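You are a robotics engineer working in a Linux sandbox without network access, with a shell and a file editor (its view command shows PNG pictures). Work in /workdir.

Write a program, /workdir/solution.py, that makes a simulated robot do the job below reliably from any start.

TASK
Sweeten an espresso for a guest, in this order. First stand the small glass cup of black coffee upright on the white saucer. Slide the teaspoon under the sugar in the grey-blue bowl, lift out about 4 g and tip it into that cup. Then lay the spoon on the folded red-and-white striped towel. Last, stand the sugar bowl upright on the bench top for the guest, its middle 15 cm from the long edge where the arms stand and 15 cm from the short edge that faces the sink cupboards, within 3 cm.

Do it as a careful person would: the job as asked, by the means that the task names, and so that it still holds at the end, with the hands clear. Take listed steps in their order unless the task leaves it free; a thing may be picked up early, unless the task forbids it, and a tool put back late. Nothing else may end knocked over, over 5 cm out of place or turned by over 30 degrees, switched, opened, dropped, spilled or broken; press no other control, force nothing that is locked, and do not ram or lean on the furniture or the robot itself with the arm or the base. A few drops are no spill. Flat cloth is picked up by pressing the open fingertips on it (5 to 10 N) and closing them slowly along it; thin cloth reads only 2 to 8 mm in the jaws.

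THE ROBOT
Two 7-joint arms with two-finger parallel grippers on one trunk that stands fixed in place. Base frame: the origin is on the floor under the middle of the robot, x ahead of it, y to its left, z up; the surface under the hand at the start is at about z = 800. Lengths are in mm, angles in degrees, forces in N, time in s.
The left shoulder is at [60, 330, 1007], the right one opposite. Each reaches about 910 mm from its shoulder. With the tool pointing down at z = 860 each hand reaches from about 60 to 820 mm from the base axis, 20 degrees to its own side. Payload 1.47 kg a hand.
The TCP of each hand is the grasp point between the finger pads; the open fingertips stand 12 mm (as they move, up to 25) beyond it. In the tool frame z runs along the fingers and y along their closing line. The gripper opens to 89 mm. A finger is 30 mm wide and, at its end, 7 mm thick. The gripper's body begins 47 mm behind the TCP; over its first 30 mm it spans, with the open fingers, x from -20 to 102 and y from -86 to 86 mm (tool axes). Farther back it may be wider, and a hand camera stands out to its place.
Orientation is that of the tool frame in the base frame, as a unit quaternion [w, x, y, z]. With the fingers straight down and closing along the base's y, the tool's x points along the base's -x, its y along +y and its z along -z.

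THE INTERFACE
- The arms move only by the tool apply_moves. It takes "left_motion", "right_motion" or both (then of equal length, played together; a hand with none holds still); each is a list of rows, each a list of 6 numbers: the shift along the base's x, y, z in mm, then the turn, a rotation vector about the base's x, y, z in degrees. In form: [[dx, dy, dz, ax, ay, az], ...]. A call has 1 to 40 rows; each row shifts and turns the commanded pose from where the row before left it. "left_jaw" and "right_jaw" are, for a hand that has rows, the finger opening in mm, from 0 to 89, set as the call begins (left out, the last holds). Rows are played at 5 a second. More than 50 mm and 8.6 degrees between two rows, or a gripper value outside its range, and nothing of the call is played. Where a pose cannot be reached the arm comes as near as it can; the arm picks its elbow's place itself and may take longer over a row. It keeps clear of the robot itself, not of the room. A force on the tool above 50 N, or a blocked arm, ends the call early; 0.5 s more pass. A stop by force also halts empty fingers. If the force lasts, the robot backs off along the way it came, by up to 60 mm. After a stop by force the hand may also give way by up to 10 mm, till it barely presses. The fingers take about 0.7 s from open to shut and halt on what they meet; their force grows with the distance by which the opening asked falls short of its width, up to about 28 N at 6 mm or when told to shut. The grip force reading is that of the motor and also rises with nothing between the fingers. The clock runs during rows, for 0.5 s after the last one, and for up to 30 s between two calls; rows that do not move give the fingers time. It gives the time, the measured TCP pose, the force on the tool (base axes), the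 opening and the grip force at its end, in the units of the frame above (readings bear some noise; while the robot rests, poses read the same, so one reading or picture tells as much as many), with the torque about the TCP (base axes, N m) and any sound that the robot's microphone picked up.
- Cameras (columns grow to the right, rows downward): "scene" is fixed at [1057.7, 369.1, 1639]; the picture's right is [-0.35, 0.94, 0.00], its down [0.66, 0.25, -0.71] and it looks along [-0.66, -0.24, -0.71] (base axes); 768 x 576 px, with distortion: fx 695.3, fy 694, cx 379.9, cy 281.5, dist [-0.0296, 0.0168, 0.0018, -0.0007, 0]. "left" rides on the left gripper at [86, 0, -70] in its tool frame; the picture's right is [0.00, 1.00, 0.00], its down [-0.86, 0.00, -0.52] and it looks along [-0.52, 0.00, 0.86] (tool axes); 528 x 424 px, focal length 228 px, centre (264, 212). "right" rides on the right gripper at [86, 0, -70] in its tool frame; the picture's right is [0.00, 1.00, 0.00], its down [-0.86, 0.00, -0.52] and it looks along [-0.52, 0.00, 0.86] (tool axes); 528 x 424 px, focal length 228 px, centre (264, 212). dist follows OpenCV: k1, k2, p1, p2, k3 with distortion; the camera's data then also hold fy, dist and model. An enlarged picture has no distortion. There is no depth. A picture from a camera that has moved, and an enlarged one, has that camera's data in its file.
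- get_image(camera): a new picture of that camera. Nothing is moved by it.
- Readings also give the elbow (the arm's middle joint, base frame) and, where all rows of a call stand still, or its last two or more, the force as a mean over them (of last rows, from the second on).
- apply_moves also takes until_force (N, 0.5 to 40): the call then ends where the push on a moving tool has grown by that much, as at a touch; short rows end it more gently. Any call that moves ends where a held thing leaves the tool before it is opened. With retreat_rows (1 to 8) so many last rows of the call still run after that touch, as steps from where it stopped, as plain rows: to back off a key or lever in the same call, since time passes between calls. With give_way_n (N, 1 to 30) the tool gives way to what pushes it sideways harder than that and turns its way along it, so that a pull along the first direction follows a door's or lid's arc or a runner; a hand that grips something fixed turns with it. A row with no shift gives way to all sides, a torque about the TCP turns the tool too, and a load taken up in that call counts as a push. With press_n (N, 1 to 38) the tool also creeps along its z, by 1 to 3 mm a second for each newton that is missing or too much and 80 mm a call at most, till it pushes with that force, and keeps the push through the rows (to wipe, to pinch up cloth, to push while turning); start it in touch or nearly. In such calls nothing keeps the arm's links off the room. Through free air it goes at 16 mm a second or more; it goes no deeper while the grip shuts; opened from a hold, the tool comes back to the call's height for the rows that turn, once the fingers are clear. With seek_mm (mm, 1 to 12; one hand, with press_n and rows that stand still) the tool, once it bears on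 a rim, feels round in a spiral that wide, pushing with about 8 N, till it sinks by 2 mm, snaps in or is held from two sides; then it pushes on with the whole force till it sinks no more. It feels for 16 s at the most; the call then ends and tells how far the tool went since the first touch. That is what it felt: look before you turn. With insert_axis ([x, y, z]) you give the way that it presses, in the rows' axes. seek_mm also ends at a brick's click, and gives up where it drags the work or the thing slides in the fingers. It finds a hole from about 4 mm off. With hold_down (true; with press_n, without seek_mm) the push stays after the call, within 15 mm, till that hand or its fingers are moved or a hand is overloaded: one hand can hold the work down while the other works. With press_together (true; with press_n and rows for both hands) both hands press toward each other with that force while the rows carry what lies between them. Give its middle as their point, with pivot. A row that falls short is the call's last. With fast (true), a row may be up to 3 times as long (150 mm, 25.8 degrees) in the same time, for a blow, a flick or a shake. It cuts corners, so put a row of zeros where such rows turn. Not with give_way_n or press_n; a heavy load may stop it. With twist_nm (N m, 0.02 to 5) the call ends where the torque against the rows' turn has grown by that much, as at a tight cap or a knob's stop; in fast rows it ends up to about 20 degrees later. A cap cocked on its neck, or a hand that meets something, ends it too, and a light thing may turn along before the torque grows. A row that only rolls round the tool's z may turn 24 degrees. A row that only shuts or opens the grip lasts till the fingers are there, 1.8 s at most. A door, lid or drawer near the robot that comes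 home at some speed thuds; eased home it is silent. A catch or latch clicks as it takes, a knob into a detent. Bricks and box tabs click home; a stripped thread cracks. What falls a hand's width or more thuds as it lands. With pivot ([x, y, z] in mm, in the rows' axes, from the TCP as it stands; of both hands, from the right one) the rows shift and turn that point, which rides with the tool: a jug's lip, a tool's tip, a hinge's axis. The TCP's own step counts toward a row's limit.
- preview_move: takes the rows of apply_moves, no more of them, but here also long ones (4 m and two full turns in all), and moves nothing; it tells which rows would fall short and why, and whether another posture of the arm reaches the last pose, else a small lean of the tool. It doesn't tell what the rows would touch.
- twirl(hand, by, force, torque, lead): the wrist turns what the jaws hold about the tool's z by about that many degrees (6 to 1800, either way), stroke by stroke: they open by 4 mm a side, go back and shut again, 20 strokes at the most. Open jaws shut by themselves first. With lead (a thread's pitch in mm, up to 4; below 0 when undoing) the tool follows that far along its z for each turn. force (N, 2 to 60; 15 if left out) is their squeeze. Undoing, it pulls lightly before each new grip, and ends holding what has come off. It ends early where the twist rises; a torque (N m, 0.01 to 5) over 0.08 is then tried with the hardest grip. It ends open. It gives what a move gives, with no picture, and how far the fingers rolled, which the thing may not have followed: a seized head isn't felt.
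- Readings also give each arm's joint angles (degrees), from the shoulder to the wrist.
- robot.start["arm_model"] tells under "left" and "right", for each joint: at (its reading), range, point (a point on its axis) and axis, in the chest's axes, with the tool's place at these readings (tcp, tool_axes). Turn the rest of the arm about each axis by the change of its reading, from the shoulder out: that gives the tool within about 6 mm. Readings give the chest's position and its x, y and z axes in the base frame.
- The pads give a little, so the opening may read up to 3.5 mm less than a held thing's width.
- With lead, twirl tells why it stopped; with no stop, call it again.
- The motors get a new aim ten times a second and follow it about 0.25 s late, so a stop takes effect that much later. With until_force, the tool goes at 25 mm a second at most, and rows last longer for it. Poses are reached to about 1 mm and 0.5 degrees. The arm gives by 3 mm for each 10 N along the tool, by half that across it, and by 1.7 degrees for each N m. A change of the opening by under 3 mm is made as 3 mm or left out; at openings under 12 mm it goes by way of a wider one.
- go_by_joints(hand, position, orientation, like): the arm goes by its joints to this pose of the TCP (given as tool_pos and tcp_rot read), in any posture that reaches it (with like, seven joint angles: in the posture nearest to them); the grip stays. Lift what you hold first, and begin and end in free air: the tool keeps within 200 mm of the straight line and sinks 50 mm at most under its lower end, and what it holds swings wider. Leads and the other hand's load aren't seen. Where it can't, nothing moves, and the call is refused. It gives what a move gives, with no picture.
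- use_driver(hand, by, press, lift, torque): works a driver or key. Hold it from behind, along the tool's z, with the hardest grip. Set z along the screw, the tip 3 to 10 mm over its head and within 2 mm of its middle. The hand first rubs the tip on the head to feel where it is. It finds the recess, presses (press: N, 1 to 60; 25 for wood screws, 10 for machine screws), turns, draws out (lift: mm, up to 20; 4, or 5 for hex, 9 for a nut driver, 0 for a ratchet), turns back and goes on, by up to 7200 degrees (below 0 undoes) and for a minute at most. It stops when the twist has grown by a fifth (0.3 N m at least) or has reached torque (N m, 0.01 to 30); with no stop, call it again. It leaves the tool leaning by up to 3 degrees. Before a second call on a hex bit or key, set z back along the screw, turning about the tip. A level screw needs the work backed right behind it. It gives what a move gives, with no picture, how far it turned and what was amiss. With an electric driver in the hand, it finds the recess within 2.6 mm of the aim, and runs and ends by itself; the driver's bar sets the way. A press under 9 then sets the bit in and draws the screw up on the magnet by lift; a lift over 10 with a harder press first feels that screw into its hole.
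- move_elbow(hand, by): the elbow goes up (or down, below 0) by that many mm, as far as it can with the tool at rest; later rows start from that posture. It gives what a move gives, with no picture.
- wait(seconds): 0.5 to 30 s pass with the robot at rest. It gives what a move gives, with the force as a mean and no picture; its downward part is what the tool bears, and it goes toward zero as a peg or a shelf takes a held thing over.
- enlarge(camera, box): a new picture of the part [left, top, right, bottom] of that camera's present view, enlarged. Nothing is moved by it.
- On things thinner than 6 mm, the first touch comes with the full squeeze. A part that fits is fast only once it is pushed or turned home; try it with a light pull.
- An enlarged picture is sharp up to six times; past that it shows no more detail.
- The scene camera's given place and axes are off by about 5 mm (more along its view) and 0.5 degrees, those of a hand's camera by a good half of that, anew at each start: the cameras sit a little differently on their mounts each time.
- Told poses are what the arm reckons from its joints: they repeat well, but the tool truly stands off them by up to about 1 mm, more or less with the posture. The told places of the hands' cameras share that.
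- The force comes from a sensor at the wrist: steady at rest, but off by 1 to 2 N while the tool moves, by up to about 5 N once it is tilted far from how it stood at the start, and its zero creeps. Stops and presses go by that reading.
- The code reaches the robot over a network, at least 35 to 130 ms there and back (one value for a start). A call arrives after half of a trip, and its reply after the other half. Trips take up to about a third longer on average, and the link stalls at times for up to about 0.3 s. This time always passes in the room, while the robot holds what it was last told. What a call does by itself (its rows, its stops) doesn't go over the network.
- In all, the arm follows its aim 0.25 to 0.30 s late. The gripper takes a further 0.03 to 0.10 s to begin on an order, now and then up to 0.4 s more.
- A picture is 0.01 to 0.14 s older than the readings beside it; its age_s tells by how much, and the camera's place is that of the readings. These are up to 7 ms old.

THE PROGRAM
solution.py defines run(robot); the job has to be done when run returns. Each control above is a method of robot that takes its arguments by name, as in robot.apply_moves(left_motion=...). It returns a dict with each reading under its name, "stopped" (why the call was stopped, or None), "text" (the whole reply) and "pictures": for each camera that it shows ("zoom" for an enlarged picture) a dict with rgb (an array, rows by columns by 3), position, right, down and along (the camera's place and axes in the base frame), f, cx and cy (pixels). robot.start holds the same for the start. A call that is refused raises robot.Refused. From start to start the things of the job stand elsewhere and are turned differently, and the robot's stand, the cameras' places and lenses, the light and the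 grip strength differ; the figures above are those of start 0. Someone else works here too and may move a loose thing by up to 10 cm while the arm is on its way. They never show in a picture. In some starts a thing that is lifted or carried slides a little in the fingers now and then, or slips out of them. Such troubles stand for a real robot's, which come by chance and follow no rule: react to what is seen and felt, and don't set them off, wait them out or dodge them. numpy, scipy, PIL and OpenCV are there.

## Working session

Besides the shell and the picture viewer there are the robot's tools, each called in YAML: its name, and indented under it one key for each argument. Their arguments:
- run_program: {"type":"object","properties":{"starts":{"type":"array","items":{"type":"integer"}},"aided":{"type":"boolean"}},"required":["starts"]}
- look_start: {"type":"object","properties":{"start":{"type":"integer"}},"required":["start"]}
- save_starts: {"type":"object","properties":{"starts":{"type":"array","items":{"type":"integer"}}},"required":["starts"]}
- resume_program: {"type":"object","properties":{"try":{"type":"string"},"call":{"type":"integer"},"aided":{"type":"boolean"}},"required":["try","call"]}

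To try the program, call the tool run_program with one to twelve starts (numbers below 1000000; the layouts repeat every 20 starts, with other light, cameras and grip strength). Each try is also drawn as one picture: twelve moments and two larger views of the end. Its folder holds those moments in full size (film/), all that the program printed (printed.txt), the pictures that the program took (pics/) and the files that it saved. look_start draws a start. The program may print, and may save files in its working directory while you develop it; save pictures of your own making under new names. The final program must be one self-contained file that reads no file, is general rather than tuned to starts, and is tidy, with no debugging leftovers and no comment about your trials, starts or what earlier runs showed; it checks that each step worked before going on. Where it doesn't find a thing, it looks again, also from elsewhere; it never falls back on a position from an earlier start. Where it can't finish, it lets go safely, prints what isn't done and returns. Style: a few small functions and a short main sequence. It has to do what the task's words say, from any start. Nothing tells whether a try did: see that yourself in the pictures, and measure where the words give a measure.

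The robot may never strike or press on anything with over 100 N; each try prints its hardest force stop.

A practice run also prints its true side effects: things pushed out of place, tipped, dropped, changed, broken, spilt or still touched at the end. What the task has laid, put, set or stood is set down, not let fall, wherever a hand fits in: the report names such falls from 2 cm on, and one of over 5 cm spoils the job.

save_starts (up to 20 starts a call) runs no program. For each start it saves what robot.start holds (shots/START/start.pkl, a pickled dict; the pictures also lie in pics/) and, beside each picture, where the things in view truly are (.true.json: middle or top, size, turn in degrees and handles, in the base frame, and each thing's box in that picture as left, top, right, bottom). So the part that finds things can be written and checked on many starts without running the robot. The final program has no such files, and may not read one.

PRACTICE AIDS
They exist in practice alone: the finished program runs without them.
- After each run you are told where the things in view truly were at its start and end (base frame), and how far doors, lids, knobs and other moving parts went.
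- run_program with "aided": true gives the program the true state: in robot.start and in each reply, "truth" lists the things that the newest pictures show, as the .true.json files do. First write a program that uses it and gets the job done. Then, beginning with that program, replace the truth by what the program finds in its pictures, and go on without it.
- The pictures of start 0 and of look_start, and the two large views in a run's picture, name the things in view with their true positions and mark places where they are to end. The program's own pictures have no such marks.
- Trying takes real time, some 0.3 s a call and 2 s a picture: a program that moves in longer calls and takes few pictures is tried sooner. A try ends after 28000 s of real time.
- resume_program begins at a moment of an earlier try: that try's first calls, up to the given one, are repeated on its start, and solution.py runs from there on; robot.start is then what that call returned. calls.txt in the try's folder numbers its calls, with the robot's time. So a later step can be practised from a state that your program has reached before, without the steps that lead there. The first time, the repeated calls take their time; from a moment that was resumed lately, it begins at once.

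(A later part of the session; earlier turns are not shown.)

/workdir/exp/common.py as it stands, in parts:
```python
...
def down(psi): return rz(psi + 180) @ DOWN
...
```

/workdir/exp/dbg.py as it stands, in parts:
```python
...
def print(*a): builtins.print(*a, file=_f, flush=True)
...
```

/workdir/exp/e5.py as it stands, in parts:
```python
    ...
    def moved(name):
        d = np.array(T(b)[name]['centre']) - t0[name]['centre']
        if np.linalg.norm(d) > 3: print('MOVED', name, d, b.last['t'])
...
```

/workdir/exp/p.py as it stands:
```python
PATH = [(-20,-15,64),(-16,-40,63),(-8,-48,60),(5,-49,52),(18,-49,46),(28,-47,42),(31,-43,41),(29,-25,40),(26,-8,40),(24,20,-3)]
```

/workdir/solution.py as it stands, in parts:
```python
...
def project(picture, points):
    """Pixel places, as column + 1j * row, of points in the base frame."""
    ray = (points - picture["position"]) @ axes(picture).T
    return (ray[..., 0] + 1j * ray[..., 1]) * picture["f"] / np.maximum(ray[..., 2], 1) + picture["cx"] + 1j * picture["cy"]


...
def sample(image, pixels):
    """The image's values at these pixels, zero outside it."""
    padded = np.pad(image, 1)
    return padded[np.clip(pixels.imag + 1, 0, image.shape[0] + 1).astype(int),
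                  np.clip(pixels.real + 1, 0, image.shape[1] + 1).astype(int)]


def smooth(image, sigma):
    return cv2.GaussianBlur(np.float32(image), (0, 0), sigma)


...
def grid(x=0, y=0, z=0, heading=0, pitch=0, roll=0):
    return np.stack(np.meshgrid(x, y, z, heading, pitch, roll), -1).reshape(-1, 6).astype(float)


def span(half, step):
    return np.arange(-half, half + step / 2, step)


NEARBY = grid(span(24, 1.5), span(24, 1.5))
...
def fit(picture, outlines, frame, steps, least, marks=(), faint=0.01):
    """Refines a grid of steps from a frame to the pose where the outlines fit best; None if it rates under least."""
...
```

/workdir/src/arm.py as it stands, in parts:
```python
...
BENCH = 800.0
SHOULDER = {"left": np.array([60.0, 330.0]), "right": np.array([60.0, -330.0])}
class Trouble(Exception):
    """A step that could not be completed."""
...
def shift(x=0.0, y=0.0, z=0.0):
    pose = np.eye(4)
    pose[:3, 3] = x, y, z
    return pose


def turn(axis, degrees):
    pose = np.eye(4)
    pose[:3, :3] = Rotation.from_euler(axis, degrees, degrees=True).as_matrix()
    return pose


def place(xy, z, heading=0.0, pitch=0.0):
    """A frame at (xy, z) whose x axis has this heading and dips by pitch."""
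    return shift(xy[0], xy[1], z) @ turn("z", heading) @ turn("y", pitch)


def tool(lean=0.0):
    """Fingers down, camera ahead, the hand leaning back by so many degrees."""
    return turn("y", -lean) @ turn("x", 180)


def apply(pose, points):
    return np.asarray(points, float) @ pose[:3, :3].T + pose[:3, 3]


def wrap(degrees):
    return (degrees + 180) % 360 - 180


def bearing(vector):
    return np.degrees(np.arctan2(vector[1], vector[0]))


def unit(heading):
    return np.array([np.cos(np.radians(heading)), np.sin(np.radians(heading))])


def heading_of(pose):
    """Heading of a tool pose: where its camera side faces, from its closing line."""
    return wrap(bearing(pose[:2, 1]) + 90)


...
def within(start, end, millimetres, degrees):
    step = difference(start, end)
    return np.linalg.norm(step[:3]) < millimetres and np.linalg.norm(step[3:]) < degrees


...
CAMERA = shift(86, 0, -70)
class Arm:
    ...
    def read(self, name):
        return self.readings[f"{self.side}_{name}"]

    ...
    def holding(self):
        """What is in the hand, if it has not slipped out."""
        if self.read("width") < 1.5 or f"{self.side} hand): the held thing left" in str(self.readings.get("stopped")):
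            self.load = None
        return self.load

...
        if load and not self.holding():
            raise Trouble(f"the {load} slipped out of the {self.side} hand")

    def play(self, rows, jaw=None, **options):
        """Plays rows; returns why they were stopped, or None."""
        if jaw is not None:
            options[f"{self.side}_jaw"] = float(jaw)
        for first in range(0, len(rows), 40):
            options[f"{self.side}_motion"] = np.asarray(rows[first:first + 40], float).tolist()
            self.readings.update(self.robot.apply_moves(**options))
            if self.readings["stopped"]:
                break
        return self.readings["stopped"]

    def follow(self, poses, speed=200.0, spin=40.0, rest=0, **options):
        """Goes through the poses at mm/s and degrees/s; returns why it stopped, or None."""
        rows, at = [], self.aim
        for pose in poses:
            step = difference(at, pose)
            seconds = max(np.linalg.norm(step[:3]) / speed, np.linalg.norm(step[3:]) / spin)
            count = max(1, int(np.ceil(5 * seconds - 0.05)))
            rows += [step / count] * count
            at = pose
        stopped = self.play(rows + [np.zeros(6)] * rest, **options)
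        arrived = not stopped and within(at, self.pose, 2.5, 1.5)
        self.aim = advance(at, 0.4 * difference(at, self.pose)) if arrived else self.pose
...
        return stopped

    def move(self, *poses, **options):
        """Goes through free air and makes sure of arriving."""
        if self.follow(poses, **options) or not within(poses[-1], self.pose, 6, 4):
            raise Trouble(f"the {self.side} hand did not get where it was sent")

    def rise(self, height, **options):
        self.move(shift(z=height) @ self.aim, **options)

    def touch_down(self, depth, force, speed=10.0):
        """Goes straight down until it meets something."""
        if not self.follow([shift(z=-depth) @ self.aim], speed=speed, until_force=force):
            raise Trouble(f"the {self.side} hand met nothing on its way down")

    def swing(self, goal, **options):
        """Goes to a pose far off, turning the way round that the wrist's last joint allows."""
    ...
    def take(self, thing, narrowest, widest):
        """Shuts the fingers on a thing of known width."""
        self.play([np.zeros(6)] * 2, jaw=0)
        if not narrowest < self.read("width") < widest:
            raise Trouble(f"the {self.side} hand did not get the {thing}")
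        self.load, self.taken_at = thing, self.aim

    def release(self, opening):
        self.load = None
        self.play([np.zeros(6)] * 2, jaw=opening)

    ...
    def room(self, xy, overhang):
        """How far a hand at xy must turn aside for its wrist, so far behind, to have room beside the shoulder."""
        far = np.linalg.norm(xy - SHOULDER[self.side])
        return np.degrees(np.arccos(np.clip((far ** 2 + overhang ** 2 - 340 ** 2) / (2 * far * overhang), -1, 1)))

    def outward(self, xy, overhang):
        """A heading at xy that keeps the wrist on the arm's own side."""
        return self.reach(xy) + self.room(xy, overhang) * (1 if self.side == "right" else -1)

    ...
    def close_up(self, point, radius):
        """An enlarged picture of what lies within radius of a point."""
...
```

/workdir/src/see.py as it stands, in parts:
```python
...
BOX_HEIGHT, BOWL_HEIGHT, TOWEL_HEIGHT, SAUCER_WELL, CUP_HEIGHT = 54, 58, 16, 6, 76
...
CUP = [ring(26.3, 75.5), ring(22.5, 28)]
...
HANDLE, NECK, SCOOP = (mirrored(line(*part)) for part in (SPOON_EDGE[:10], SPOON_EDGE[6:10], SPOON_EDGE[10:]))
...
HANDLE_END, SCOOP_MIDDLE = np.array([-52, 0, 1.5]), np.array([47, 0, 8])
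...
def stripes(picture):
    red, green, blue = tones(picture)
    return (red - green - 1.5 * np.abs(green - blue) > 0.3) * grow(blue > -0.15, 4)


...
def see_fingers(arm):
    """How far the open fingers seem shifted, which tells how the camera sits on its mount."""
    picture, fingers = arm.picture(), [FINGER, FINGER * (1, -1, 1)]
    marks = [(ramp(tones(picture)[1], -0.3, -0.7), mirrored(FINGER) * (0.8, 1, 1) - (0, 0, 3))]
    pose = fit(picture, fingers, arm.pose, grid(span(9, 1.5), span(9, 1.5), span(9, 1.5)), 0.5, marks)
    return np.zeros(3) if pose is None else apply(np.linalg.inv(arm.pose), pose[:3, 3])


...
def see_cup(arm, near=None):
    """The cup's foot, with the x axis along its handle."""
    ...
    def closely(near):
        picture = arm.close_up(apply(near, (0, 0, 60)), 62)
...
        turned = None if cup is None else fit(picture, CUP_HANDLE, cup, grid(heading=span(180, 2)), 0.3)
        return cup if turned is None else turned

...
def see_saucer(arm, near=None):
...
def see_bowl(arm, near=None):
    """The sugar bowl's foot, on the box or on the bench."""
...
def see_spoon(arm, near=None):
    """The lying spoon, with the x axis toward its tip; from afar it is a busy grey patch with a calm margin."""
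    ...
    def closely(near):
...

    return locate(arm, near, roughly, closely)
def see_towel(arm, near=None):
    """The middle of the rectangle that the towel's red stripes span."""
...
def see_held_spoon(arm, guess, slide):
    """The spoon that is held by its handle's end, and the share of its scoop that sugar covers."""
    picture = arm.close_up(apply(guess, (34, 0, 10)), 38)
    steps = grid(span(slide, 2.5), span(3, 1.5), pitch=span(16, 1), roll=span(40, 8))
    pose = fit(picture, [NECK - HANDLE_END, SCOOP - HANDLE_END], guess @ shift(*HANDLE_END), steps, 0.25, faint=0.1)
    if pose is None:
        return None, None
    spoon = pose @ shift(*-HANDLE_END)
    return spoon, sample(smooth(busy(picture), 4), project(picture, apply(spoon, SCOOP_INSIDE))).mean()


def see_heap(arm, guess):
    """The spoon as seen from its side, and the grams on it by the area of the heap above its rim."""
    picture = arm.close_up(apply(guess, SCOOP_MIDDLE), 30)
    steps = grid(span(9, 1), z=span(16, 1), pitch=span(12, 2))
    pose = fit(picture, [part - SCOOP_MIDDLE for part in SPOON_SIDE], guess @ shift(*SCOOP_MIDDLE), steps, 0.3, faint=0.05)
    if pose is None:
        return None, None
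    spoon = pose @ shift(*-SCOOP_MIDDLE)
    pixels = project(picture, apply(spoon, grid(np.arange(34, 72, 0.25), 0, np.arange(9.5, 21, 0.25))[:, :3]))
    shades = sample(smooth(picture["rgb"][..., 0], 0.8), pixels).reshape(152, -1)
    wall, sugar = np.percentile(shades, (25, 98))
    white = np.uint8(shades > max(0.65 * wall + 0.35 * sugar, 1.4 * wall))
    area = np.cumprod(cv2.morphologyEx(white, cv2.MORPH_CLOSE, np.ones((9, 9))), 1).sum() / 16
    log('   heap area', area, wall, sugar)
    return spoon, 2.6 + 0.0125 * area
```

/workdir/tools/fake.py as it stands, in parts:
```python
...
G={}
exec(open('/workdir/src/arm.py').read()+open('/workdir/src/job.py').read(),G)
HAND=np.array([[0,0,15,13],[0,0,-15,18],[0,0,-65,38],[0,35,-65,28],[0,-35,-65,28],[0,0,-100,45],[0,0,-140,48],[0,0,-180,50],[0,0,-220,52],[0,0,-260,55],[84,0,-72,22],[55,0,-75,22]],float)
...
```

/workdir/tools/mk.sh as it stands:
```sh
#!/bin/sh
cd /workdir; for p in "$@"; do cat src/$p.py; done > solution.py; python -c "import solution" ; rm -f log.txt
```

```bash
cd /workdir && python - <<'E'
s=open('src/see.py').read()
s=s.replace('cup = fit(picture, CUP, near, NEARBY, 0.35)','cup = fit(picture, CUP, near, NEARBY, 0.28)')
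s=s.replace('''        steps = grid(span(15, 2.5), span(15, 2.5), (0, TOWEL_HEIGHT), span(15, 3))
        frame = place(near[:2, 3], BENCH, bearing(near[:2, 0]))
        return fit(arm.close_up(apply(near, (10, 0, 8)), 95), [HANDLE, SCOOP], frame, steps, 0.38, faint=0.1)
''','''        picture = arm.close_up(apply(near, (10, 0, 8)), 95)
        on_towel = sample(smooth(stripes(picture), 30), project(picture, near[:3, 3])) > 0.05
        frame = place(near[:2, 3], BENCH + TOWEL_HEIGHT * on_towel, bearing(near[:2, 0]))
        return fit(picture, [HANDLE, SCOOP], frame, grid(span(15, 2.5), span(15, 2.5), 0, span(15, 3)), 0.38, faint=0.1)
''')
s=s.replace('guess @ shift(*HANDLE_END), steps, 0.35, faint=0.1)','guess @ shift(*HANDLE_END), steps, 0.25, faint=0.1)')
s=s.replace('guess @ shift(*SCOOP_MIDDLE), steps, 0.35, faint=0.05)','guess @ shift(*SCOOP_MIDDLE), steps, 0.3, faint=0.05)')
open('src/see.py','w').write(s)
E
cat > src/job.py <<'E'


# ---------------------------------------------------------------- the job

CUP_GRIP = shift(-3, 0, 58) @ tool(35)
PICK_GRIP = shift(0, 0, 25.5) @ tool()
SCOOP_GRIP = shift(*HANDLE_END) @ tool(65) @ shift(z=-10)
RIM_GRIP = shift(0, -44, 54) @ tool()
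TIP = shift(70, 0, 10)
GRAMS = 4.0

VIEWS = {
    "corner of the bench": [((600, -290), 0, 0), ((520, -380), 10, 40), ((640, -200), 0, 0, 1220)],
    "saucer": [((540, 280),), ((600, 120),), ((540, 460),), ((440, 200),)],
    "cup": [((640, 320),), ((640, 160),), ((620, 480),), ((480, 250),)],
    "sugar bowl": [((470, -130),), ((470, -290),), ((560, 0),)],
    "spoon": [((470, -290),), ((620, -150),), ((420, -140),), ((600, -380),)],
    "towel": [((620, -140),), ((580, -320),), ((580, 0),)],
}
PARKED = {"left": (480, 360), "right": (500, -400)}


class Job:
    """What is known so far: places as poses in the base frame, the held spoon as a pose in the left hand."""

    def __init__(self, robot):
        readings = dict(robot.start)
        self.left, self.right = Arm(robot, "left", readings), Arm(robot, "right", readings)
        self.goal = self.cup = self.bowl = self.spoon = None
        self.sugar = "in the bowl"


def look_from(arm, xy, lean=28.0, heading=None, z=1150.0):
    """Takes an empty hand's camera to a place over the bench; at a lean of 31 degrees it looks straight down."""
    heading = arm.outward(np.array(xy), 165) if heading is None else heading
    arm.swing(place(xy, z, heading) @ tool(lean) @ np.linalg.inv(CAMERA), jaw=89)


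def search(arm, thing, see):
    for view in VIEWS[thing]:
        look_from(arm, *view)
        found = see(arm)
        if found is not None:
            return found
    raise Trouble(f"the {thing} was not found")


def apart(one, other):
    return np.linalg.norm(one[:2, 3] - other[:2, 3])


def come_down(arm, thing, see, target, grasp, heights, **options):
    """Closes in on a thing, looking at every height, and starts over if it has been moved."""
    level = 0
    for _ in range(5 * len(heights)):
        pose = shift(z=heights[level]) @ grasp(target)
        if level == 0:
            arm.swing(pose, **options)
        else:
            arm.move(pose, speed=80, **({"until_force": 8} if level == len(heights) - 1 else {}))
        seen = see(arm, target)
        if seen is not None and within(grasp(target), grasp(seen), *((30, 25) if level == 0 else (6, 10))):
            level += 1
        elif seen is not None or level > 0:
            arm.rise(heights[0] - heights[level], speed=80)
            level = 0
        else:
            break
        target = target if seen is None else seen
        if level == len(heights):
            return target
    raise Trouble(f"the {thing} was lost from sight")


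def survey(job):
    for arm in (job.left, job.right):
        arm.camera_error = arm.camera_error + see_fingers(arm)
    job.goal = apply(search(job.right, "corner of the bench", see_corner), (150, 150, 0))[:2]


def cup_grasp(arm, cup):
    """Leans the hand away from the machines, with its closing line clear of the handle and its wrist bent."""
    headings = arm.reach(cup[:2, 3]) + np.r_[-60:-21, 22:61]
    off_handle = np.abs(wrap(2 * (headings - bearing(cup[:2, 0])))) / 2
    cost = np.abs(headings - heading_of(arm.aim)) + 20 * np.maximum(off_handle - 30, 0)
    return place(cup[:2, 3], cup[2, 3], headings[np.argmin(cost)]) @ CUP_GRIP


def seat_cup(job):
    arm = job.left
    saucer, cup = search(arm, "saucer", see_saucer), search(arm, "cup", see_cup)
    come_down(arm, "cup", see_cup, cup, lambda cup: cup_grasp(arm, cup), (130, 50, 0), jaw=82)
    arm.take("cup", 51, 59)
    arm.rise(32, speed=40)
    side = np.sign(heading_of(arm.aim) - arm.reach(arm.aim[:2, 3]))

    def over(saucer):
        xy = saucer[:2, 3]
        return place(xy, BENCH + SAUCER_WELL, arm.reach(xy) + side * max(38, arm.room(xy, 140))) @ CUP_GRIP

    saucer = come_down(arm, "saucer", see_saucer, saucer, over, (26,), speed=80, spin=25)
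    arm.move(shift(z=26) @ over(saucer), shift(z=12) @ over(saucer), speed=40, until_force=4)
    arm.touch_down(22, force=4)
    arm.release(82)
    arm.rise(110, speed=100)
    job.cup, saucer = see_cup(arm, shift(z=SAUCER_WELL) @ saucer), see_saucer(arm, saucer)
    if job.cup is None or saucer is None or apart(job.cup, saucer) > 10:
        raise Trouble("the cup does not stand in the middle of the saucer")
    look_from(arm, PARKED["left"])


def pick_spoon(job, spoon):
    """The right hand takes the spoon by its neck and carries it low to the place that is free for the bowl."""
    arm = job.right

    def grasp(spoon):
        reach = arm.reach(spoon[:2, 3])
        heading = reach + np.clip(wrap(bearing(spoon[:2, 0]) - reach), -170, 170)
        return place(spoon[:2, 3], spoon[2, 3], heading) @ PICK_GRIP

    spoon = come_down(arm, "spoon", see_spoon, spoon, grasp, (120, 45, 20), jaw=22)
    arm.move(shift(z=19) @ grasp(spoon))
    arm.touch_down(42, force=3, speed=12)
    arm.rise(0.5)
    arm.take("spoon", 4.5, 9)
    arm.rise(22, speed=60)
    heading = heading_of(arm.aim) + arm.reach(job.goal) - arm.reach(spoon[:2, 3])
    arm.move(place(job.goal, spoon[2, 3] + 22, heading) @ PICK_GRIP, speed=100)


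def meeting(job, height=38, pitch=28):
    """The spoon's pose where it changes hands."""
    return place(job.goal, BENCH + height, -65, pitch)


def hand_over(job):
    left, right, meet = job.left, job.right, meeting(job)
    right.swing(meeting(job, 22, 0) @ PICK_GRIP)
    right.taken_at = meeting(job, 0, 0) @ PICK_GRIP
    right.move(meet @ PICK_GRIP)
    left.swing(shift(0, 60, 100) @ meet @ SCOOP_GRIP @ shift(z=-70), jaw=24)
    left.move(meet @ SCOOP_GRIP @ shift(z=-70))
    right.make_sure()
    left.move(meet @ SCOOP_GRIP, speed=60)
    left.take("spoon", 6, 11)
    left.taken_at, job.spoon = meeting(job, 14, 15) @ SCOOP_GRIP, np.linalg.inv(SCOOP_GRIP)
    right.release(24)
    right.move(right.aim @ shift(z=-40), shift(0, -100, 100) @ right.aim @ shift(z=-40))
    check_spoon(job, slide=10)
    if askew(job) > 12:
        put_back(left)
        raise Trouble("the spoon sits askew in the left hand")
    left.rise(70, speed=60)


def check_spoon(job, slide=0):
    """Measures how the spoon sits in the left hand; tells whether there is sugar on it."""
    hand = job.left.pose
    spoon, covered = see_held_spoon(job.left, hand @ (np.linalg.inv(SCOOP_GRIP) if slide else job.spoon), slide)
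    if spoon is None:
        raise Trouble("the spoon is not seen in the left hand")
    job.spoon = np.linalg.inv(hand) @ spoon
    return covered > 0.42


def askew(job):
    """How far the spoon has rolled between the left hand's fingers."""
    return np.degrees(np.arcsin(abs(job.spoon[1, 2])))


def spoon_at(job, frame, ahead, height, pitch, aside=0.0, roll=0.0):
    """The left hand's pose that has the spoon's tip at a place in a vessel's frame."""
    tip = frame @ place((ahead, aside), height, 0, pitch) @ turn("x", roll)
    return tip @ np.linalg.inv(job.spoon @ TIP)


def lead_spoon(job, frame, way, **options):
    job.left.move(*[spoon_at(job, frame, *step) for step in way], **options)


def scoop(job, rim, lift_pitch):
    """Feels for the bowl's bottom, slides the spoon along it and lifts it out at a pitch that limits the heap."""
    arm = job.left
    lead_spoon(job, rim, [(-14, 5, 60), (-18, -12, 64), (-12, -38, 63)], speed=50, spin=25)
    arm.touch_down(24, force=1.2, speed=4)
    bottom = (arm.pose @ job.spoon @ TIP)[2, 3] - rim[2, 3]
    log('bottom', bottom)
    way = [(-8, bottom + 2, 61), (5, bottom + 1.5, 53), (18, bottom + 1.5, 46), (28, bottom + 3.5, 41),
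           (31, bottom + 8, max(lift_pitch, 38)), (29, -25, lift_pitch), (26, -8, lift_pitch), (22, 0, 14)]
    lead_spoon(job, rim, way, speed=20, spin=15)


def weigh(job, rim):
    """Shows the spoonful side-on to the right hand's camera, against the bowl's dark wall."""
    for height in (3, -4):
        lead_spoon(job, rim, [(22, height, 12, -10, -15)], speed=20, spin=15, rest=2)
        spoon, grams = see_heap(job.right, job.left.pose @ job.spoon)
        if spoon is None:
            return None
        job.spoon = np.linalg.inv(job.left.pose) @ spoon
    return grams


def rim_of(bowl):
    return place(bowl[:2, 3], bowl[2, 3] + BOWL_HEIGHT, -90)


def fill_spoon(job):
    left, right = job.left, job.right
    lift_pitch = 38.0
    for tried in range(6):
        left.swing(spoon_at(job, rim_of(job.bowl), -20, 60, 35), speed=100, spin=25)
        bowl = see_bowl(left, job.bowl)
        if bowl is None:
            raise Trouble("the sugar bowl was lost from sight")
        job.bowl, rim = bowl, rim_of(bowl)
        check_spoon(job)
        eye = shift(-192, 0, 73) @ place(rim[:2, 3], rim[2, 3], 180) @ tool(-12) @ np.linalg.inv(CAMERA)
        if tried == 0:
            right.swing(shift(0, -170, 80) @ eye, jaw=89)
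        right.move(eye)
        scoop(job, rim, lift_pitch)
        grams = weigh(job, rim)
        log('GRAMS', grams, 'pitch', lift_pitch)
        if grams is not None and abs(grams - GRAMS) < 0.55 + 0.12 * tried:
            lead_spoon(job, rim, [(20, 5, 10), (20, 35, 0)], speed=30, spin=15)
            job.sugar = "on the spoon"
            right.move(shift(0, -170, 80) @ eye)
            return
        if grams is not None:
            lift_pitch = np.clip(lift_pitch + np.clip(2 * (grams - GRAMS), -3, 3), 30, 41)
        lead_spoon(job, rim, [(8, -10, 30), (0, -20, 70), (-20, 30, 60)], speed=40, spin=25)
    raise Trouble("no spoonful came near enough to 4 g")


def pour(job):
    arm = job.left
    for _ in range(4):
        mouth = place(job.cup[:2, 3], BENCH + SAUCER_WELL + CUP_HEIGHT, arm.outward(job.cup[:2, 3], 344))
        lead_spoon(job, mouth, [(14, 65, 0)], speed=70, spin=15)
        cup = see_cup(arm, place(job.cup[:2, 3], BENCH + SAUCER_WELL))
        if cup is None:
            raise Trouble("the cup was lost from sight")
        moved, job.cup = apart(cup, job.cup), cup
        if moved < 10:
            break
    if not check_spoon(job):
        job.sugar = "in the bowl"
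        raise Trouble("there is no sugar on the spoon")
    mouth[:2, 3] = job.cup[:2, 3]
    lead_spoon(job, mouth, [(14, 20, 0), (12, 9, 15), (9, -1, 30), (7, -9, 45), (5, -13, 60), (2, -13, 82)],
               speed=30, spin=15, rest=3)
    job.sugar = "in the cup"
    lead_spoon(job, mouth, [(2, 20, 70), (0, 65, 30)], speed=60, spin=30)
    if check_spoon(job):
        job.sugar = "on the spoon"
        raise Trouble("sugar is left on the spoon")


def sweeten(job):
    if job.sugar == "in the cup":
        return
    if job.sugar == "in the bowl" or not job.left.holding():
        job.sugar, job.bowl = "in the bowl", search(job.right, "sugar bowl", see_bowl)
        if not job.left.holding():
            pick_spoon(job, search(job.right, "spoon", see_spoon))
            hand_over(job)
        fill_spoon(job)
    pour(job)


def hand_back(job):
    left, right, meet = job.left, job.right, meeting(job)
    grasp = meet @ shift(z=-6) @ PICK_GRIP
    right.swing(shift(0, -100, 100) @ grasp @ shift(z=-40), jaw=24)
    left.move(shift(z=130) @ meet @ np.linalg.inv(job.spoon), speed=120, spin=25)
    left.move(shift(z=10) @ meet @ np.linalg.inv(job.spoon), speed=80)
    check_spoon(job, slide=10)
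    left.move(meet @ np.linalg.inv(job.spoon))
    right.move(grasp @ shift(z=-40))
    right.move(grasp, speed=40)
    right.take("spoon", 4.5, 9)
    right.taken_at = meeting(job, 0, 0) @ PICK_GRIP
    left.release(24)
    left.move(left.aim @ shift(z=-70), shift(0, 60, 100) @ left.aim @ shift(z=-70))
    look_from(left, PARKED["left"])
    right.move(meeting(job, 22, 0) @ PICK_GRIP)


def lay_spoon(job):
    arm = job.right
    towel = search(arm, "towel", see_towel)
    if job.left.holding():
        hand_back(job)
    else:
        spoon = search(arm, "spoon", see_spoon)
        if apart(spoon, towel) < 50:
            return
        pick_spoon(job, spoon)
    heading = arm.reach(towel[:2, 3])

    def over(towel):
        short = np.clip(np.linalg.norm(towel[:2, 3] - SHOULDER["right"]) - 695, 0, 45)
        return place(towel[:2, 3] - short * unit(heading), towel[2, 3] + 1, heading, -7) @ PICK_GRIP

    arm.swing(place(job.goal + (30, 0), BENCH + 44, heading, -7) @ PICK_GRIP, speed=100)
    towel = come_down(arm, "towel", see_towel, towel, over, (27,), speed=100)
    arm.move(shift(z=27) @ over(towel), speed=60)
    arm.touch_down(40, force=3)
    arm.release(22)
    laid = place(arm.pose[:2, 3], towel[2, 3], heading)
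    arm.rise(30, speed=80)
    arm.move(shift(*-25 * unit(heading), 60) @ arm.aim)
    spoon, towel = see_spoon(arm, laid), see_towel(arm)
    if spoon is None or towel is None or apart(spoon, towel) > 55:
        raise Trouble("the spoon does not lie on the towel")


def serve_bowl(job):
    arm, goal = job.right, place(job.goal, BENCH)

    def pinch(bowl):
        return place(bowl[:2, 3], bowl[2, 3], 90) @ RIM_GRIP

    bowl = come_down(arm, "sugar bowl", see_bowl, search(arm, "sugar bowl", see_bowl), pinch, (110, 40, 0), jaw=30)
    arm.take("sugar bowl", 4, 11)
    arm.rise(15, speed=40)
    arm.move(shift(z=bowl[2, 3] + 15 - BENCH) @ pinch(goal), shift(z=15) @ pinch(goal), speed=80)
    arm.touch_down(25, force=5)
    arm.release(30)
    arm.rise(110, speed=80)
    bowl = see_bowl(arm, goal)
    if bowl is None or apart(bowl, goal) > 15:
        raise Trouble("the sugar bowl does not stand in its place")


def put_back(arm):
    """Sets what the hand holds down where it was taken."""
    home = arm.taken_at
    top = max(arm.aim[2, 3], home[2, 3] + 25)
    arm.rise(top - arm.aim[2, 3], speed=60)
    arm.swing(shift(z=top - home[2, 3]) @ home, speed=80, spin=25)
    arm.move(shift(z=18) @ home, speed=60)
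    arm.touch_down(40, force=4)
    arm.release(min(89, arm.read("width") + 20))


def withdraw(arm):
    """Leaves a hand empty and out of the other's way."""
    if arm.holding():
        with suppress(Trouble):
            put_back(arm)
    arm.release(min(89, arm.read("width") + 20))
    if arm.aim[2, 3] < 1010:
        arm.follow([arm.aim @ shift(z=-50)], speed=80)
        arm.follow([shift(z=max(0, 1010 - arm.aim[2, 3])) @ arm.aim], speed=100)
    look_from(arm, PARKED[arm.side])


def recover(job):
    """Parks both hands, an empty one first, for another attempt; the left one keeps the spoon."""
    for arm in sorted((job.left, job.right), key=lambda arm: bool(arm.holding())):
        if arm is job.left and arm.holding() == "spoon":
            with suppress(Trouble):
                arm.rise(max(0, BENCH + 150 - (arm.aim @ job.spoon @ TIP)[2, 3]), speed=40)
                lead_spoon(job, place((480, 200), BENCH, -75), [(0, 170, 0)], speed=70, spin=15)
            if arm.holding():
                continue
        withdraw(arm)


def attempt(job, step, tries):
    for _ in range(tries):
        try:
            log('STEP', step.__name__)
            return step(job)
        except Trouble as trouble:
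            print(f"{trouble}.".capitalize())
            log('TROUBLE', trouble)
            recover(job)
    raise Trouble("every attempt failed")


STEPS = [
    (survey, 2, "find the bench's corner"),
    (seat_cup, 5, "stand the cup on the saucer"),
    (sweeten, 12, "tip the sugar into the cup"),
    (lay_spoon, 9, "lay the spoon on the towel"),
    (serve_bowl, 5, "stand the sugar bowl in its place"),
]


def run(robot):
    job = Job(robot)
    for index, (step, tries, _) in enumerate(STEPS):
        try:
            attempt(job, step, tries)
        except (Trouble, robot.Refused) as trouble:
            for arm in (job.right, job.left):
                with suppress(Trouble, robot.Refused):
                    withdraw(arm)
            print(f"Stopped: {trouble}. Not done:", "; ".join(words for _, _, words in STEPS[index:]))
            return
    print("The job is done.")
E
python - <<'E'
s=open('/workdir/src/arm.py').read()
s=s.replace('''        rows, at, load = [], self.aim, self.load
''','''        rows, at = [], self.aim
''').replace('''        if load and not self.holding():
            raise Trouble(f"the {load} slipped out of the {self.side} hand")
        return stopped
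''','''        self.make_sure()
        return stopped
''').replace('''    def play(self, rows''','''    def make_sure(self):
        load = self.load
        if load and not self.holding():
            raise Trouble(f"the {load} slipped out of the {self.side} hand")

    def play(self, rows''')
open('/workdir/src/arm.py','w').write(s)
E
cat > src/debug.py <<'E'

import pickle as _pk
np.set_printoptions(precision=1, suppress=True, linewidth=200)
_f = open('log.txt', 'w')
def log(*a): print(*a, file=_f, flush=True)
ALL = {}
def T(rd):
    t = rd.get('truth')
    if t is not None:
        t = t['things'] if isinstance(t, dict) else t
        ALL.update({x['name']: x for x in t})
    return ALL
_play = Arm.play
def _logged(a, rows, jaw=None, **o):
    s = _play(a, rows, jaw, **o); p = a.pose
    log('  ', a.readings['t'], a.side[0], p[:3, 3].round(0), 'h', round(heading_of(p)), 'F', a.read('force'), 'w', a.read('width'), np.round(a.read('joint angles')).astype(int), 'ez', round(a.read('elbow')[2]), s and s[:80] or '')
    return s
Arm.play = _logged
_n = [0]; _tag = ['x']
def record(arm, tag, picture, **extra):
    p = dict(picture); p['rgb'] = cv2.imencode('.png', p['rgb'])[1]
    _n[0] += 1; log('   rec', _n[0], tag)
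    _pk.dump(dict(tag=tag, side=arm.side, picture=p, pose=arm.pose, width=arm.read('width'), holding=arm.load, truth=dict(ALL), t=arm.readings['t'], calibrated=True, **extra), open(f'rec{_n[0]:03d}_{tag}.pkl', 'wb'))
class _Spy:
    def __init__(s, r): s._r = r
    def __getattr__(s, k):
        v = getattr(s._r, k)
        if k not in ('get_image', 'enlarge'): return v
        def f(**o):
            r = v(**o); T(r); return r
        return f
_init = Arm.__init__
def _i(a, robot, *x): T(robot.start); _init(a, _Spy(robot), *x)
Arm.__init__ = _i
_pic, _close = Arm.picture, Arm.close_up
def _p(a):
    p = _pic(a); record(a, _tag[0], p, args=_tag[1:]); return p
def _c(a, *x):
    p = _close(a, *x); record(a, _tag[0] + 'Z', p, args=_tag[1:]); return p
Arm.picture, Arm.close_up = _p, _c
def _true(k):
    t = ALL.get({'cup': 'small glass cup', 'bowl': 'sugar bowl', 'spoon': 'teaspoon', 'towel': 'folded tea towel', 'corner': 'sugar box'}.get(k, k))
    if t: return np.array(t['centre'][:2]) - (13 * unit(t['yaw']) if k == 'cup' else (120, 380) if k == 'corner' else 0)
def _wrap(k):
    f = globals()['see_' + k]
    def g(arm, *x):
        _tag[:] = [k, *x]; r = f(arm, *x)
        if k in ('held_spoon', 'heap'):
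            if r[0] is None: log('SEE', k, None)
            else:
                d = SCOOP_GRIP @ np.linalg.inv(arm.pose) @ r[0] if k != 'heap' else np.linalg.inv(x[0]) @ r[0]
                log('SEE', k, apply(d, HANDLE_END if k != 'heap' else SCOOP_MIDDLE) - (HANDLE_END if k != 'heap' else SCOOP_MIDDLE), Rotation.from_matrix(d[:3, :3]).as_euler('ZYX', degrees=True), round(float(r[1]), 2),
                    apply(np.linalg.inv(r[0]), ALL['teaspoon']['centre']) - (0, 0, 6) if ALL else '')
        elif k == 'fingers' or r is None: log('SEE', k, r)
        else: log('SEE', k, r[:3, 3], round(bearing(r[:2, 0])), 'err', r[:2, 3] - _true(k) if _true(k) is not None else '')
        return r
    globals()['see_' + k] = g
for _k in ('fingers', 'corner', 'cup', 'saucer', 'bowl', 'spoon', 'towel', 'held_spoon', 'heap'): _wrap(_k)
E
tools/mk.sh arm fit see debug job; wc -l solution.py; python -m pyflakes solution.py 2>&1 | head -3
```

```text
955 solution.py
python3.13: No module named pyflakes
```

run_program:
  starts: [122,131,142,147]
  aided: true

```text
start 122: the program ran to its end; ended at 759 s after 451 calls; force stops 0; side effects: none; picture: runs/021_start122/film.png
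truly, at the start (base frame, mm): small glass cup middle [771.0, 165.0, 838.0], turned 20.0 degrees; saucer middle [475.0, 120.0, 810.0], turned 160.0 degrees; teaspoon middle [591.0, -328.0, 807.0], turned -25.0 degrees; sugar bowl middle [500.0, -100.0, 883.0], turned -90.0 degrees; folded tea towel middle [720.0, -138.0, 808.0], turned 177.0 degrees; coffee bench front top [520.0, 470.0, 800.0], turned -90.0 degrees; sugar box middle [500.0, -100.0, 827.0], turned -90.0 degrees
truly, at the end (base frame, mm): small glass cup middle [488.0, 123.0, 844.0], turned 22.0 degrees; saucer middle [475.0, 120.0, 810.0], turned 160.0 degrees; teaspoon middle [529.0, -330.0, 807.0], turned -66.0 degrees; sugar bowl middle [500.0, -100.0, 883.0], turned -90.0 degrees; folded tea towel middle [720.0, -138.0, 808.0], turned 177.0 degrees; sugar box middle [500.0, -100.0, 827.0], turned -90.0 degrees; used vanilla coffee capsule middle [717.0, 637.0, 814.0], turned -86.0 degrees
truly, parts that move: milk spout turns from 0 (shut) to 75 (open) degrees: 0 at the start, 0 to 0 on the way, 0 at the end
The left hand did not get where it was sent.
The left hand did not get where it was sent.
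The left hand did not get where it was sent.
The left hand did not get where it was sent.
The left hand did not get where it was sent.
The left hand did not get where it was sent.
The left hand did not get where it was sent.
The left hand did not get where it was sent.
The left hand did not get where it was sent.
The left hand did not get where it was sent.
The left hand did not get where it was sent.
The left hand did not get where it was sent.
Stopped: every attempt failed. Not done: tip the sugar into the cup; lay the spoon on the towel; stand the sugar bowl in its place

start 131: the program ran to its end; ended at 771 s after 481 calls; force stops 0; side effects: none; picture: runs/021_start131/film.png
truly, at the start (base frame, mm): small glass cup middle [776.0, 287.0, 838.0], turned -167.0 degrees; saucer middle [537.0, 363.0, 810.0], turned 168.0 degrees; teaspoon middle [404.0, -266.0, 807.0], turned 92.0 degrees; sugar bowl middle [500.0, -100.0, 883.0], turned -90.0 degrees; folded tea towel middle [690.0, -117.0, 808.0], turned -110.0 degrees; coffee bench front top [520.0, 470.0, 800.0], turned -90.0 degrees; sugar box middle [500.0, -100.0, 827.0], turned -90.0 degrees; folding cup shelf middle [701.0, 778.0, 945.0], turned to 92.0 degrees (shut 0.0, open 92.0)
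truly, at the end (base frame, mm): small glass cup middle [528.0, 357.0, 844.0], turned -144.0 degrees; saucer middle [537.0, 363.0, 810.0], turned 168.0 degrees; teaspoon middle [529.0, -330.0, 807.0], turned -64.0 degrees; sugar bowl middle [500.0, -100.0, 883.0], turned -90.0 degrees; folded tea towel middle [690.0, -117.0, 808.0], turned -110.0 degrees; coffee bench front top [520.0, 470.0, 800.0], turned -90.0 degrees; sugar box middle [500.0, -100.0, 827.0], turned -90.0 degrees; used vanilla coffee capsule middle [717.0, 637.0, 814.0], turned -86.0 degrees
truly, parts that move: folding cup shelf turns from 0 (shut) to 92 (open) degrees: 92 at the start, 92 to 92 on the way, 92 at the end; milk spout turns from 0 (shut) to 75 (open) degrees: 0 at the start, 0 to 0 on the way, 0 at the end; froth dial turns from -60 (shut) to 60 (open) degrees: 60 at the start, 60 to 60 on the way, 60 at the end; latte machine capsule lid turns from 0 (shut) to 85 (open) degrees: -0 at the start, -0 to -0 on the way, -0 at the end; espresso button slides from 0 (shut) to 2 (open) mm: -0 at the start, -0 to -0 on the way, -0 at the end; long coffee button slides from 0 (shut) to 2 (open) mm: -0 at the start, -0 to -0 on the way, -0 at the end
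The spoon was lost from sight.
The spoon was lost from sight.
The right hand did not get the spoon.
The left hand did not get where it was sent.
The left hand did not get where it was sent.
The left hand did not get where it was sent.
The left hand did not get where it was sent.
The left hand did not get where it was sent.
The left hand did not get where it was sent.
The left hand did not get where it was sent.
The left hand did not get where it was sent.
The left hand did not get where it was sent.
Stopped: every attempt failed. Not done: tip the sugar into the cup; lay the spoon on the towel; stand the sugar bowl in its place

start 142: the program ran to its end; ended at 621 s after 304 calls; force stops 0; side effects: teaspoon was dropped, not set down; picture: runs/021_start142/film.png
truly, at the start (base frame, mm): small glass cup middle [771.0, 165.0, 838.0], turned 20.0 degrees; saucer middle [475.0, 120.0, 810.0], turned 160.0 degrees; teaspoon middle [591.0, -328.0, 807.0], turned -25.0 degrees; sugar bowl middle [500.0, -100.0, 883.0], turned -90.0 degrees; folded tea towel middle [720.0, -138.0, 808.0], turned 177.0 degrees; coffee bench front top [520.0, 470.0, 800.0], turned -90.0 degrees; sugar box middle [500.0, -100.0, 827.0], turned -90.0 degrees; steam machine brew button middle [738.0, 697.0, 1031.0], slid to -0.0 (shut 0.0, open 2.0)
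truly, at the end (base frame, mm): small glass cup middle [488.0, 124.0, 844.0], turned 23.0 degrees; saucer middle [475.0, 120.0, 810.0], turned 160.0 degrees; teaspoon middle [451.0, -212.0, 807.0], turned -3.0 degrees; sugar bowl middle [501.0, -94.0, 883.0], turned -84.0 degrees; folded tea towel middle [720.0, -138.0, 808.0], turned 177.0 degrees; coffee bench front top [520.0, 470.0, 800.0], turned -90.0 degrees; sugar box middle [500.0, -100.0, 827.0], turned -90.0 degrees; used vanilla coffee capsule middle [717.0, 637.0, 814.0], turned -86.0 degrees
truly, parts that move: steam machine brew button slides from 0 (shut) to 2 (open) mm: -0 at the start, -0 to -0 on the way, -0 at the end; milk spout turns from 0 (shut) to 75 (open) degrees: 0 at the start, 0 to 0 on the way, 0 at the end; froth dial turns from -60 (shut) to 60 (open) degrees: 60 at the start, 60 to 60 on the way, 60 at the end; latte machine capsule lid turns from 0 (shut) to 85 (open) degrees: -0 at the start, -0 to -0 on the way, -0 at the end
The spoon slipped out of the right hand.
The spoon slipped out of the left hand.
The left hand met nothing on its way down.
The left hand met nothing on its way down.
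The left hand met nothing on its way down.
The left hand met nothing on its way down.
The left hand met nothing on its way down.
The left hand met nothing on its way down.
The left hand met nothing on its way down.
The spoon is not seen in the left hand.
The spoon is not seen in the left hand.
The spoon is not seen in the left hand.
Stopped: every attempt failed. Not done: tip the sugar into the cup; lay the spoon on the towel; stand the sugar bowl in its place

start 147: the program ran to its end; ended at 626 s after 361 calls; force stops 1, the hardest at 50 N; side effects: none; picture: runs/021_start147/film.png
truly, at the start (base frame, mm): small glass cup middle [700.0, 472.0, 838.0], turned -160.0 degrees; saucer middle [433.0, 385.0, 810.0], turned 20.0 degrees; teaspoon middle [412.0, -246.0, 807.0], turned 156.0 degrees; sugar bowl middle [450.0, -50.0, 883.0], turned -90.0 degrees; folded tea towel middle [647.0, -90.0, 808.0], turned 5.0 degrees; coffee bench front top [470.0, 520.0, 800.0], turned -90.0 degrees; sugar box middle [450.0, -50.0, 827.0], turned -90.0 degrees; cup size dial middle [682.0, 745.0, 1063.0], turned to -50.0 degrees (shut -50.0, open 50.0); steam machine brew button middle [688.0, 747.0, 1031.0], slid to -0.0 (shut 0.0, open 2.0); folding cup shelf middle [651.0, 828.0, 945.0], turned to 92.0 degrees (shut 0.0, open 92.0)
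truly, at the end (base frame, mm): small glass cup middle [423.0, 387.0, 844.0], turned 153.0 degrees; saucer middle [433.0, 385.0, 810.0], turned 20.0 degrees; teaspoon middle [399.0, -148.0, 807.0], turned 160.0 degrees; sugar bowl middle [450.0, -50.0, 883.0], turned -90.0 degrees; folded tea towel middle [647.0, -90.0, 808.0], turned 5.0 degrees; coffee bench front top [470.0, 520.0, 800.0], turned -90.0 degrees; cup size dial middle [682.0, 745.0, 1063.0], turned to -50.0 degrees (shut -50.0, open 50.0); steam machine brew button middle [688.0, 747.0, 1031.0], slid to -0.0 (shut 0.0, open 2.0); used vanilla coffee capsule middle [667.0, 687.0, 814.0], turned -86.0 degrees; sugar box middle [450.0, -50.0, 827.0], turned -90.0 degrees; double-wall glass mug middle [857.0, 463.0, 852.0], turned -6.0 degrees
truly, parts that move: cup size dial turns from -50 (shut) to 50 (open) degrees: -50 at the start, -50 to -50 on the way, -50 at the end; steam machine brew button slides from 0 (shut) to 2 (open) mm: -0 at the start, -0 to -0 on the way, -0 at the end; folding cup shelf turns from 0 (shut) to 92 (open) degrees: 92 at the start, 92 to 92 on the way, 92 at the end; froth dial turns from -60 (shut) to 60 (open) degrees: 60 at the start, 60 to 60 on the way, 60 at the end; latte machine capsule lid turns from 0 (shut) to 85 (open) degrees: -0 at the start, -0 to -0 on the way, -0 at the end; espresso button slides from 0 (shut) to 2 (open) mm: -0 at the start, -0 to -0 on the way, -0 at the end; long coffee button slides from 0 (shut) to 2 (open) mm: -0 at the start, -0 to -0 on the way, -0 at the end; latte button slides from 0 (shut) to 2 (open) mm: -0 at the start, -0 to -0 on the way, -0 at the end
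The right hand did not get where it was sent.
The spoon was lost from sight.
The right hand did not get where it was sent.
The right hand did not get where it was sent.
The right hand did not get where it was sent.
The right hand did not get where it was sent.
The right hand did not get where it was sent.
The right hand did not get where it was sent.
The right hand did not get where it was sent.
The right hand did not get where it was sent.
The right hand did not get where it was sent.
The spoon was lost from sight.
Stopped: every attempt failed. Not done: tip the sugar into the cup; lay the spoon on the towel; stand the sugar bowl in its place
```

```bash
cd /workdir/runs && for s in 122 131 147; do echo == $s; grep -v "   fit\|   rec" 021_start$s/log.txt | grep -m1 -B7 -A0 "TROUBLE.*sent" | cut -c1-190; done; echo == 131; grep -v "   rec" 021_start131/log.txt | grep -m3 -B7 "TROUBLE" | cut -c1-170
```

```text
== 122
   70.5 r [ 591. -326.  825.] h -26 F [0.0, 0.4, 0.1] w 6.8 [ 43  30 -47 112  29  50   7] ez 1241 
   71.5 r [ 591. -326.  848.] h -26 F [-0.2, 0.6, -0.1] w 6.8 [ 44  28 -48 111  27  52   9] ez 1249 
   73.0 r [ 529. -329.  847.] h -27 F [0.1, 0.1, -0.2] w 6.8 [ 53  16 -54 126  18  46  14] ez 1280 
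   74.8 r [ 529. -329.  848.] h -65 F [-0.2, 0.2, -0.1] w 6.8 [ 60  20 -62 126  24  48  48] ez 1275 
   76.2 r [ 534. -340.  861.] h -65 F [-0.2, 0.6, -0.4] w 6.8 [ 30  29 -48 107  42  80  29] ez 1246 
   79.9 l [ 487. -185. 1028.] h -65 F [-2.0, -0.1, 1.2] w 23.9 [ 174  -29 -117  102  -29   29    1] ez 1253 
   81.3 l [ 489. -237.  936.] h -65 F [-1.8, 0.3, 0.7] w 23.9 [175 -75 -91  93 -91  54  28] ez 1083 
TROUBLE the left hand did not get where it was sent
== 131
   239.4 r [ 405. -268.  826.] h 92 F [0.0, -0.1, 0.1] w 6.8 [ 30  -8 -21 152  -5  36 -78] ez 1304 
   240.4 r [ 405. -268.  848.] h 92 F [-0.1, 0.3, -0.5] w 6.8 [ 30 -12 -20 151  -6  41 -77] ez 1304 
   242.4 r [ 527. -332.  847.] h 82 F [0.1, 0.0, -0.6] w 6.8 [ 24  10 -25 127   6  44 -87] ez 1287 
   247.0 r [ 528. -331.  848.] h -65 F [-0.1, 0.3, -0.1] w 6.8 [ 40  12 -41 126  12  45  56] ez 1285 
   249.2 r [ 532. -342.  859.] h -65 F [0.0, 0.0, -0.1] w 6.8 [ 19  25 -35 108  36  76  33] ez 1255 
   252.8 l [ 489. -187. 1027.] h -65 F [0.2, 1.0, 0.5] w 23.9 [ 172  -33 -113  101  -36   32    5] ez 1242 
   254.1 l [ 489. -237.  943.] h -65 F [-0.3, 0.7, 0.1] w 23.9 [175 -75 -90  92 -91  55  28] ez 1084 
TROUBLE the left hand did not get where it was sent
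== 147
SEE spoon [ 411.9 -245.4  800. ] 156 err [-0.1  0.6]
   64.5 r [ 411. -245.  845.] h 156 F [0.3, -0.3, 0.5] w 22.1 [  45  -10  -32  149   -9   40 -136] ez 1303 
SEE spoon [ 399.8 -145.3  800. ] 159 err [0.8 2.7]
   68.1 r [ 412. -246.  946.] h 156 F [0.3, -0.4, 0.6] w 22.1 [  43  -22  -28  140  -12   60 -133] ez 1296 
   69.2 r [ 400. -145.  946.] h 159 F [0.2, 0.2, 0.2] w 22.1 [  50  -15  -20  136   -6   59 -125] ez 1303 
SEE spoon [ 398.6 -147.5  800. ] 159 err [-0.4  0.5]
   71.2 r [ 399. -147.  879.] h 159 F [0.4, -0.3, 1.0] w 22.1 [  50  -10  -21  142   -5   47 -127] ez 1304 stopped in row 5 (right hand): the force on the tool passed its limit at 50 N (t
TROUBLE the right hand did not get where it was sent
== 131
   91.2 r [ 684. -180.  887.] h -7 F [-0.1, 0.4, 0.1] w 21.6 [ 38  43 -36  76  26  69   7] ez 1191 
   fit 0.4 of 0.38 [-1.  -4.5  0.  -7.4  0.   0. ]
SEE spoon [ 682.  -184.2  816. ] -15 err [278.   81.8]
   93.0 r [ 682. -184.  861.] h -15 F [-0.1, 0.4, -0.1] w 21.6 [ 38  45 -37  78  28  66  13] ez 1186 
   fit 0.41 of 0.38 [0.7 9.1 0.  1.2 0.  0. ]
SEE spoon [ 685.  -175.6  816. ] -14 err [281.   90.4]
   95.2 r [ 682. -184.  962.] h -15 F [0.0, 0.5, 0.0] w 21.6 [ 38  41 -39  68  25  79  15] ez 1202 
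TROUBLE the spoon was lost from sight
--
   150.0 r [ 683. -182.  886.] h -5 F [0.0, 0.4, 0.4] w 21.6 [ 40  45 -41  76  30  70   3] ez 1187 
   fit 0.39 of 0.38 [-1.5 -2.5  0.  -8.9  0.   0. ]
SEE spoon [ 681.3 -183.8  816. ] -14 err [277.3  82.2]
   151.8 r [ 681. -184.  861.] h -14 F [-0.2, 0.0, 0.0] w 21.6 [ 42  46 -42  79  32  67  10] ez 1181 
   fit 0.42 of 0.38 [1.3 9.  0.  0.4 0.  0. ]
SEE spoon [ 684.8 -175.4  816. ] -14 err [280.8  90.6]
   154.1 r [ 681. -184.  962.] h -14 F [0.0, 0.0, -0.1] w 21.6 [ 39  41 -43  68  27  80  14] ez 1201 
TROUBLE the spoon was lost from sight
--
   199.3 r [686. -89. 861.] h 169 F [-0.1, 0.1, 0.2] w 22.1 [  33   48  -20   66   16   68 -155] ez 1165 
   fit 0.44 of 0.38 [0.5 0.6 0.  0.5 0.  0. ]
SEE spoon [685.2 -89.3 816. ] 169 err [281.2 176.7]
   200.3 r [684. -90. 861.] h 169 F [-0.3, 0.1, -0.1] w 22.1 [  33   48  -20   67   16   68 -156] ez 1168 
   203.0 r [685. -90. 843.] h 169 F [-0.3, 0.1, 1.0] w 22.1 [  33   49  -19   68   16   65 -156] ez 1163 stopped in row 11 (right hand): the force on the tool changed by 
   203.8 r [685. -90. 843.] h 169 F [0.0, 0.2, 0.4] w 22.1 [  33   49  -19   68   16   65 -156] ez 1163 
   205.0 r [685. -90. 843.] h 169 F [-0.1, 0.1, 0.0] w 0.0 [  33   49  -19   68   16   65 -156] ez 1163 
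TROUBLE the right hand did not get the spoon
```

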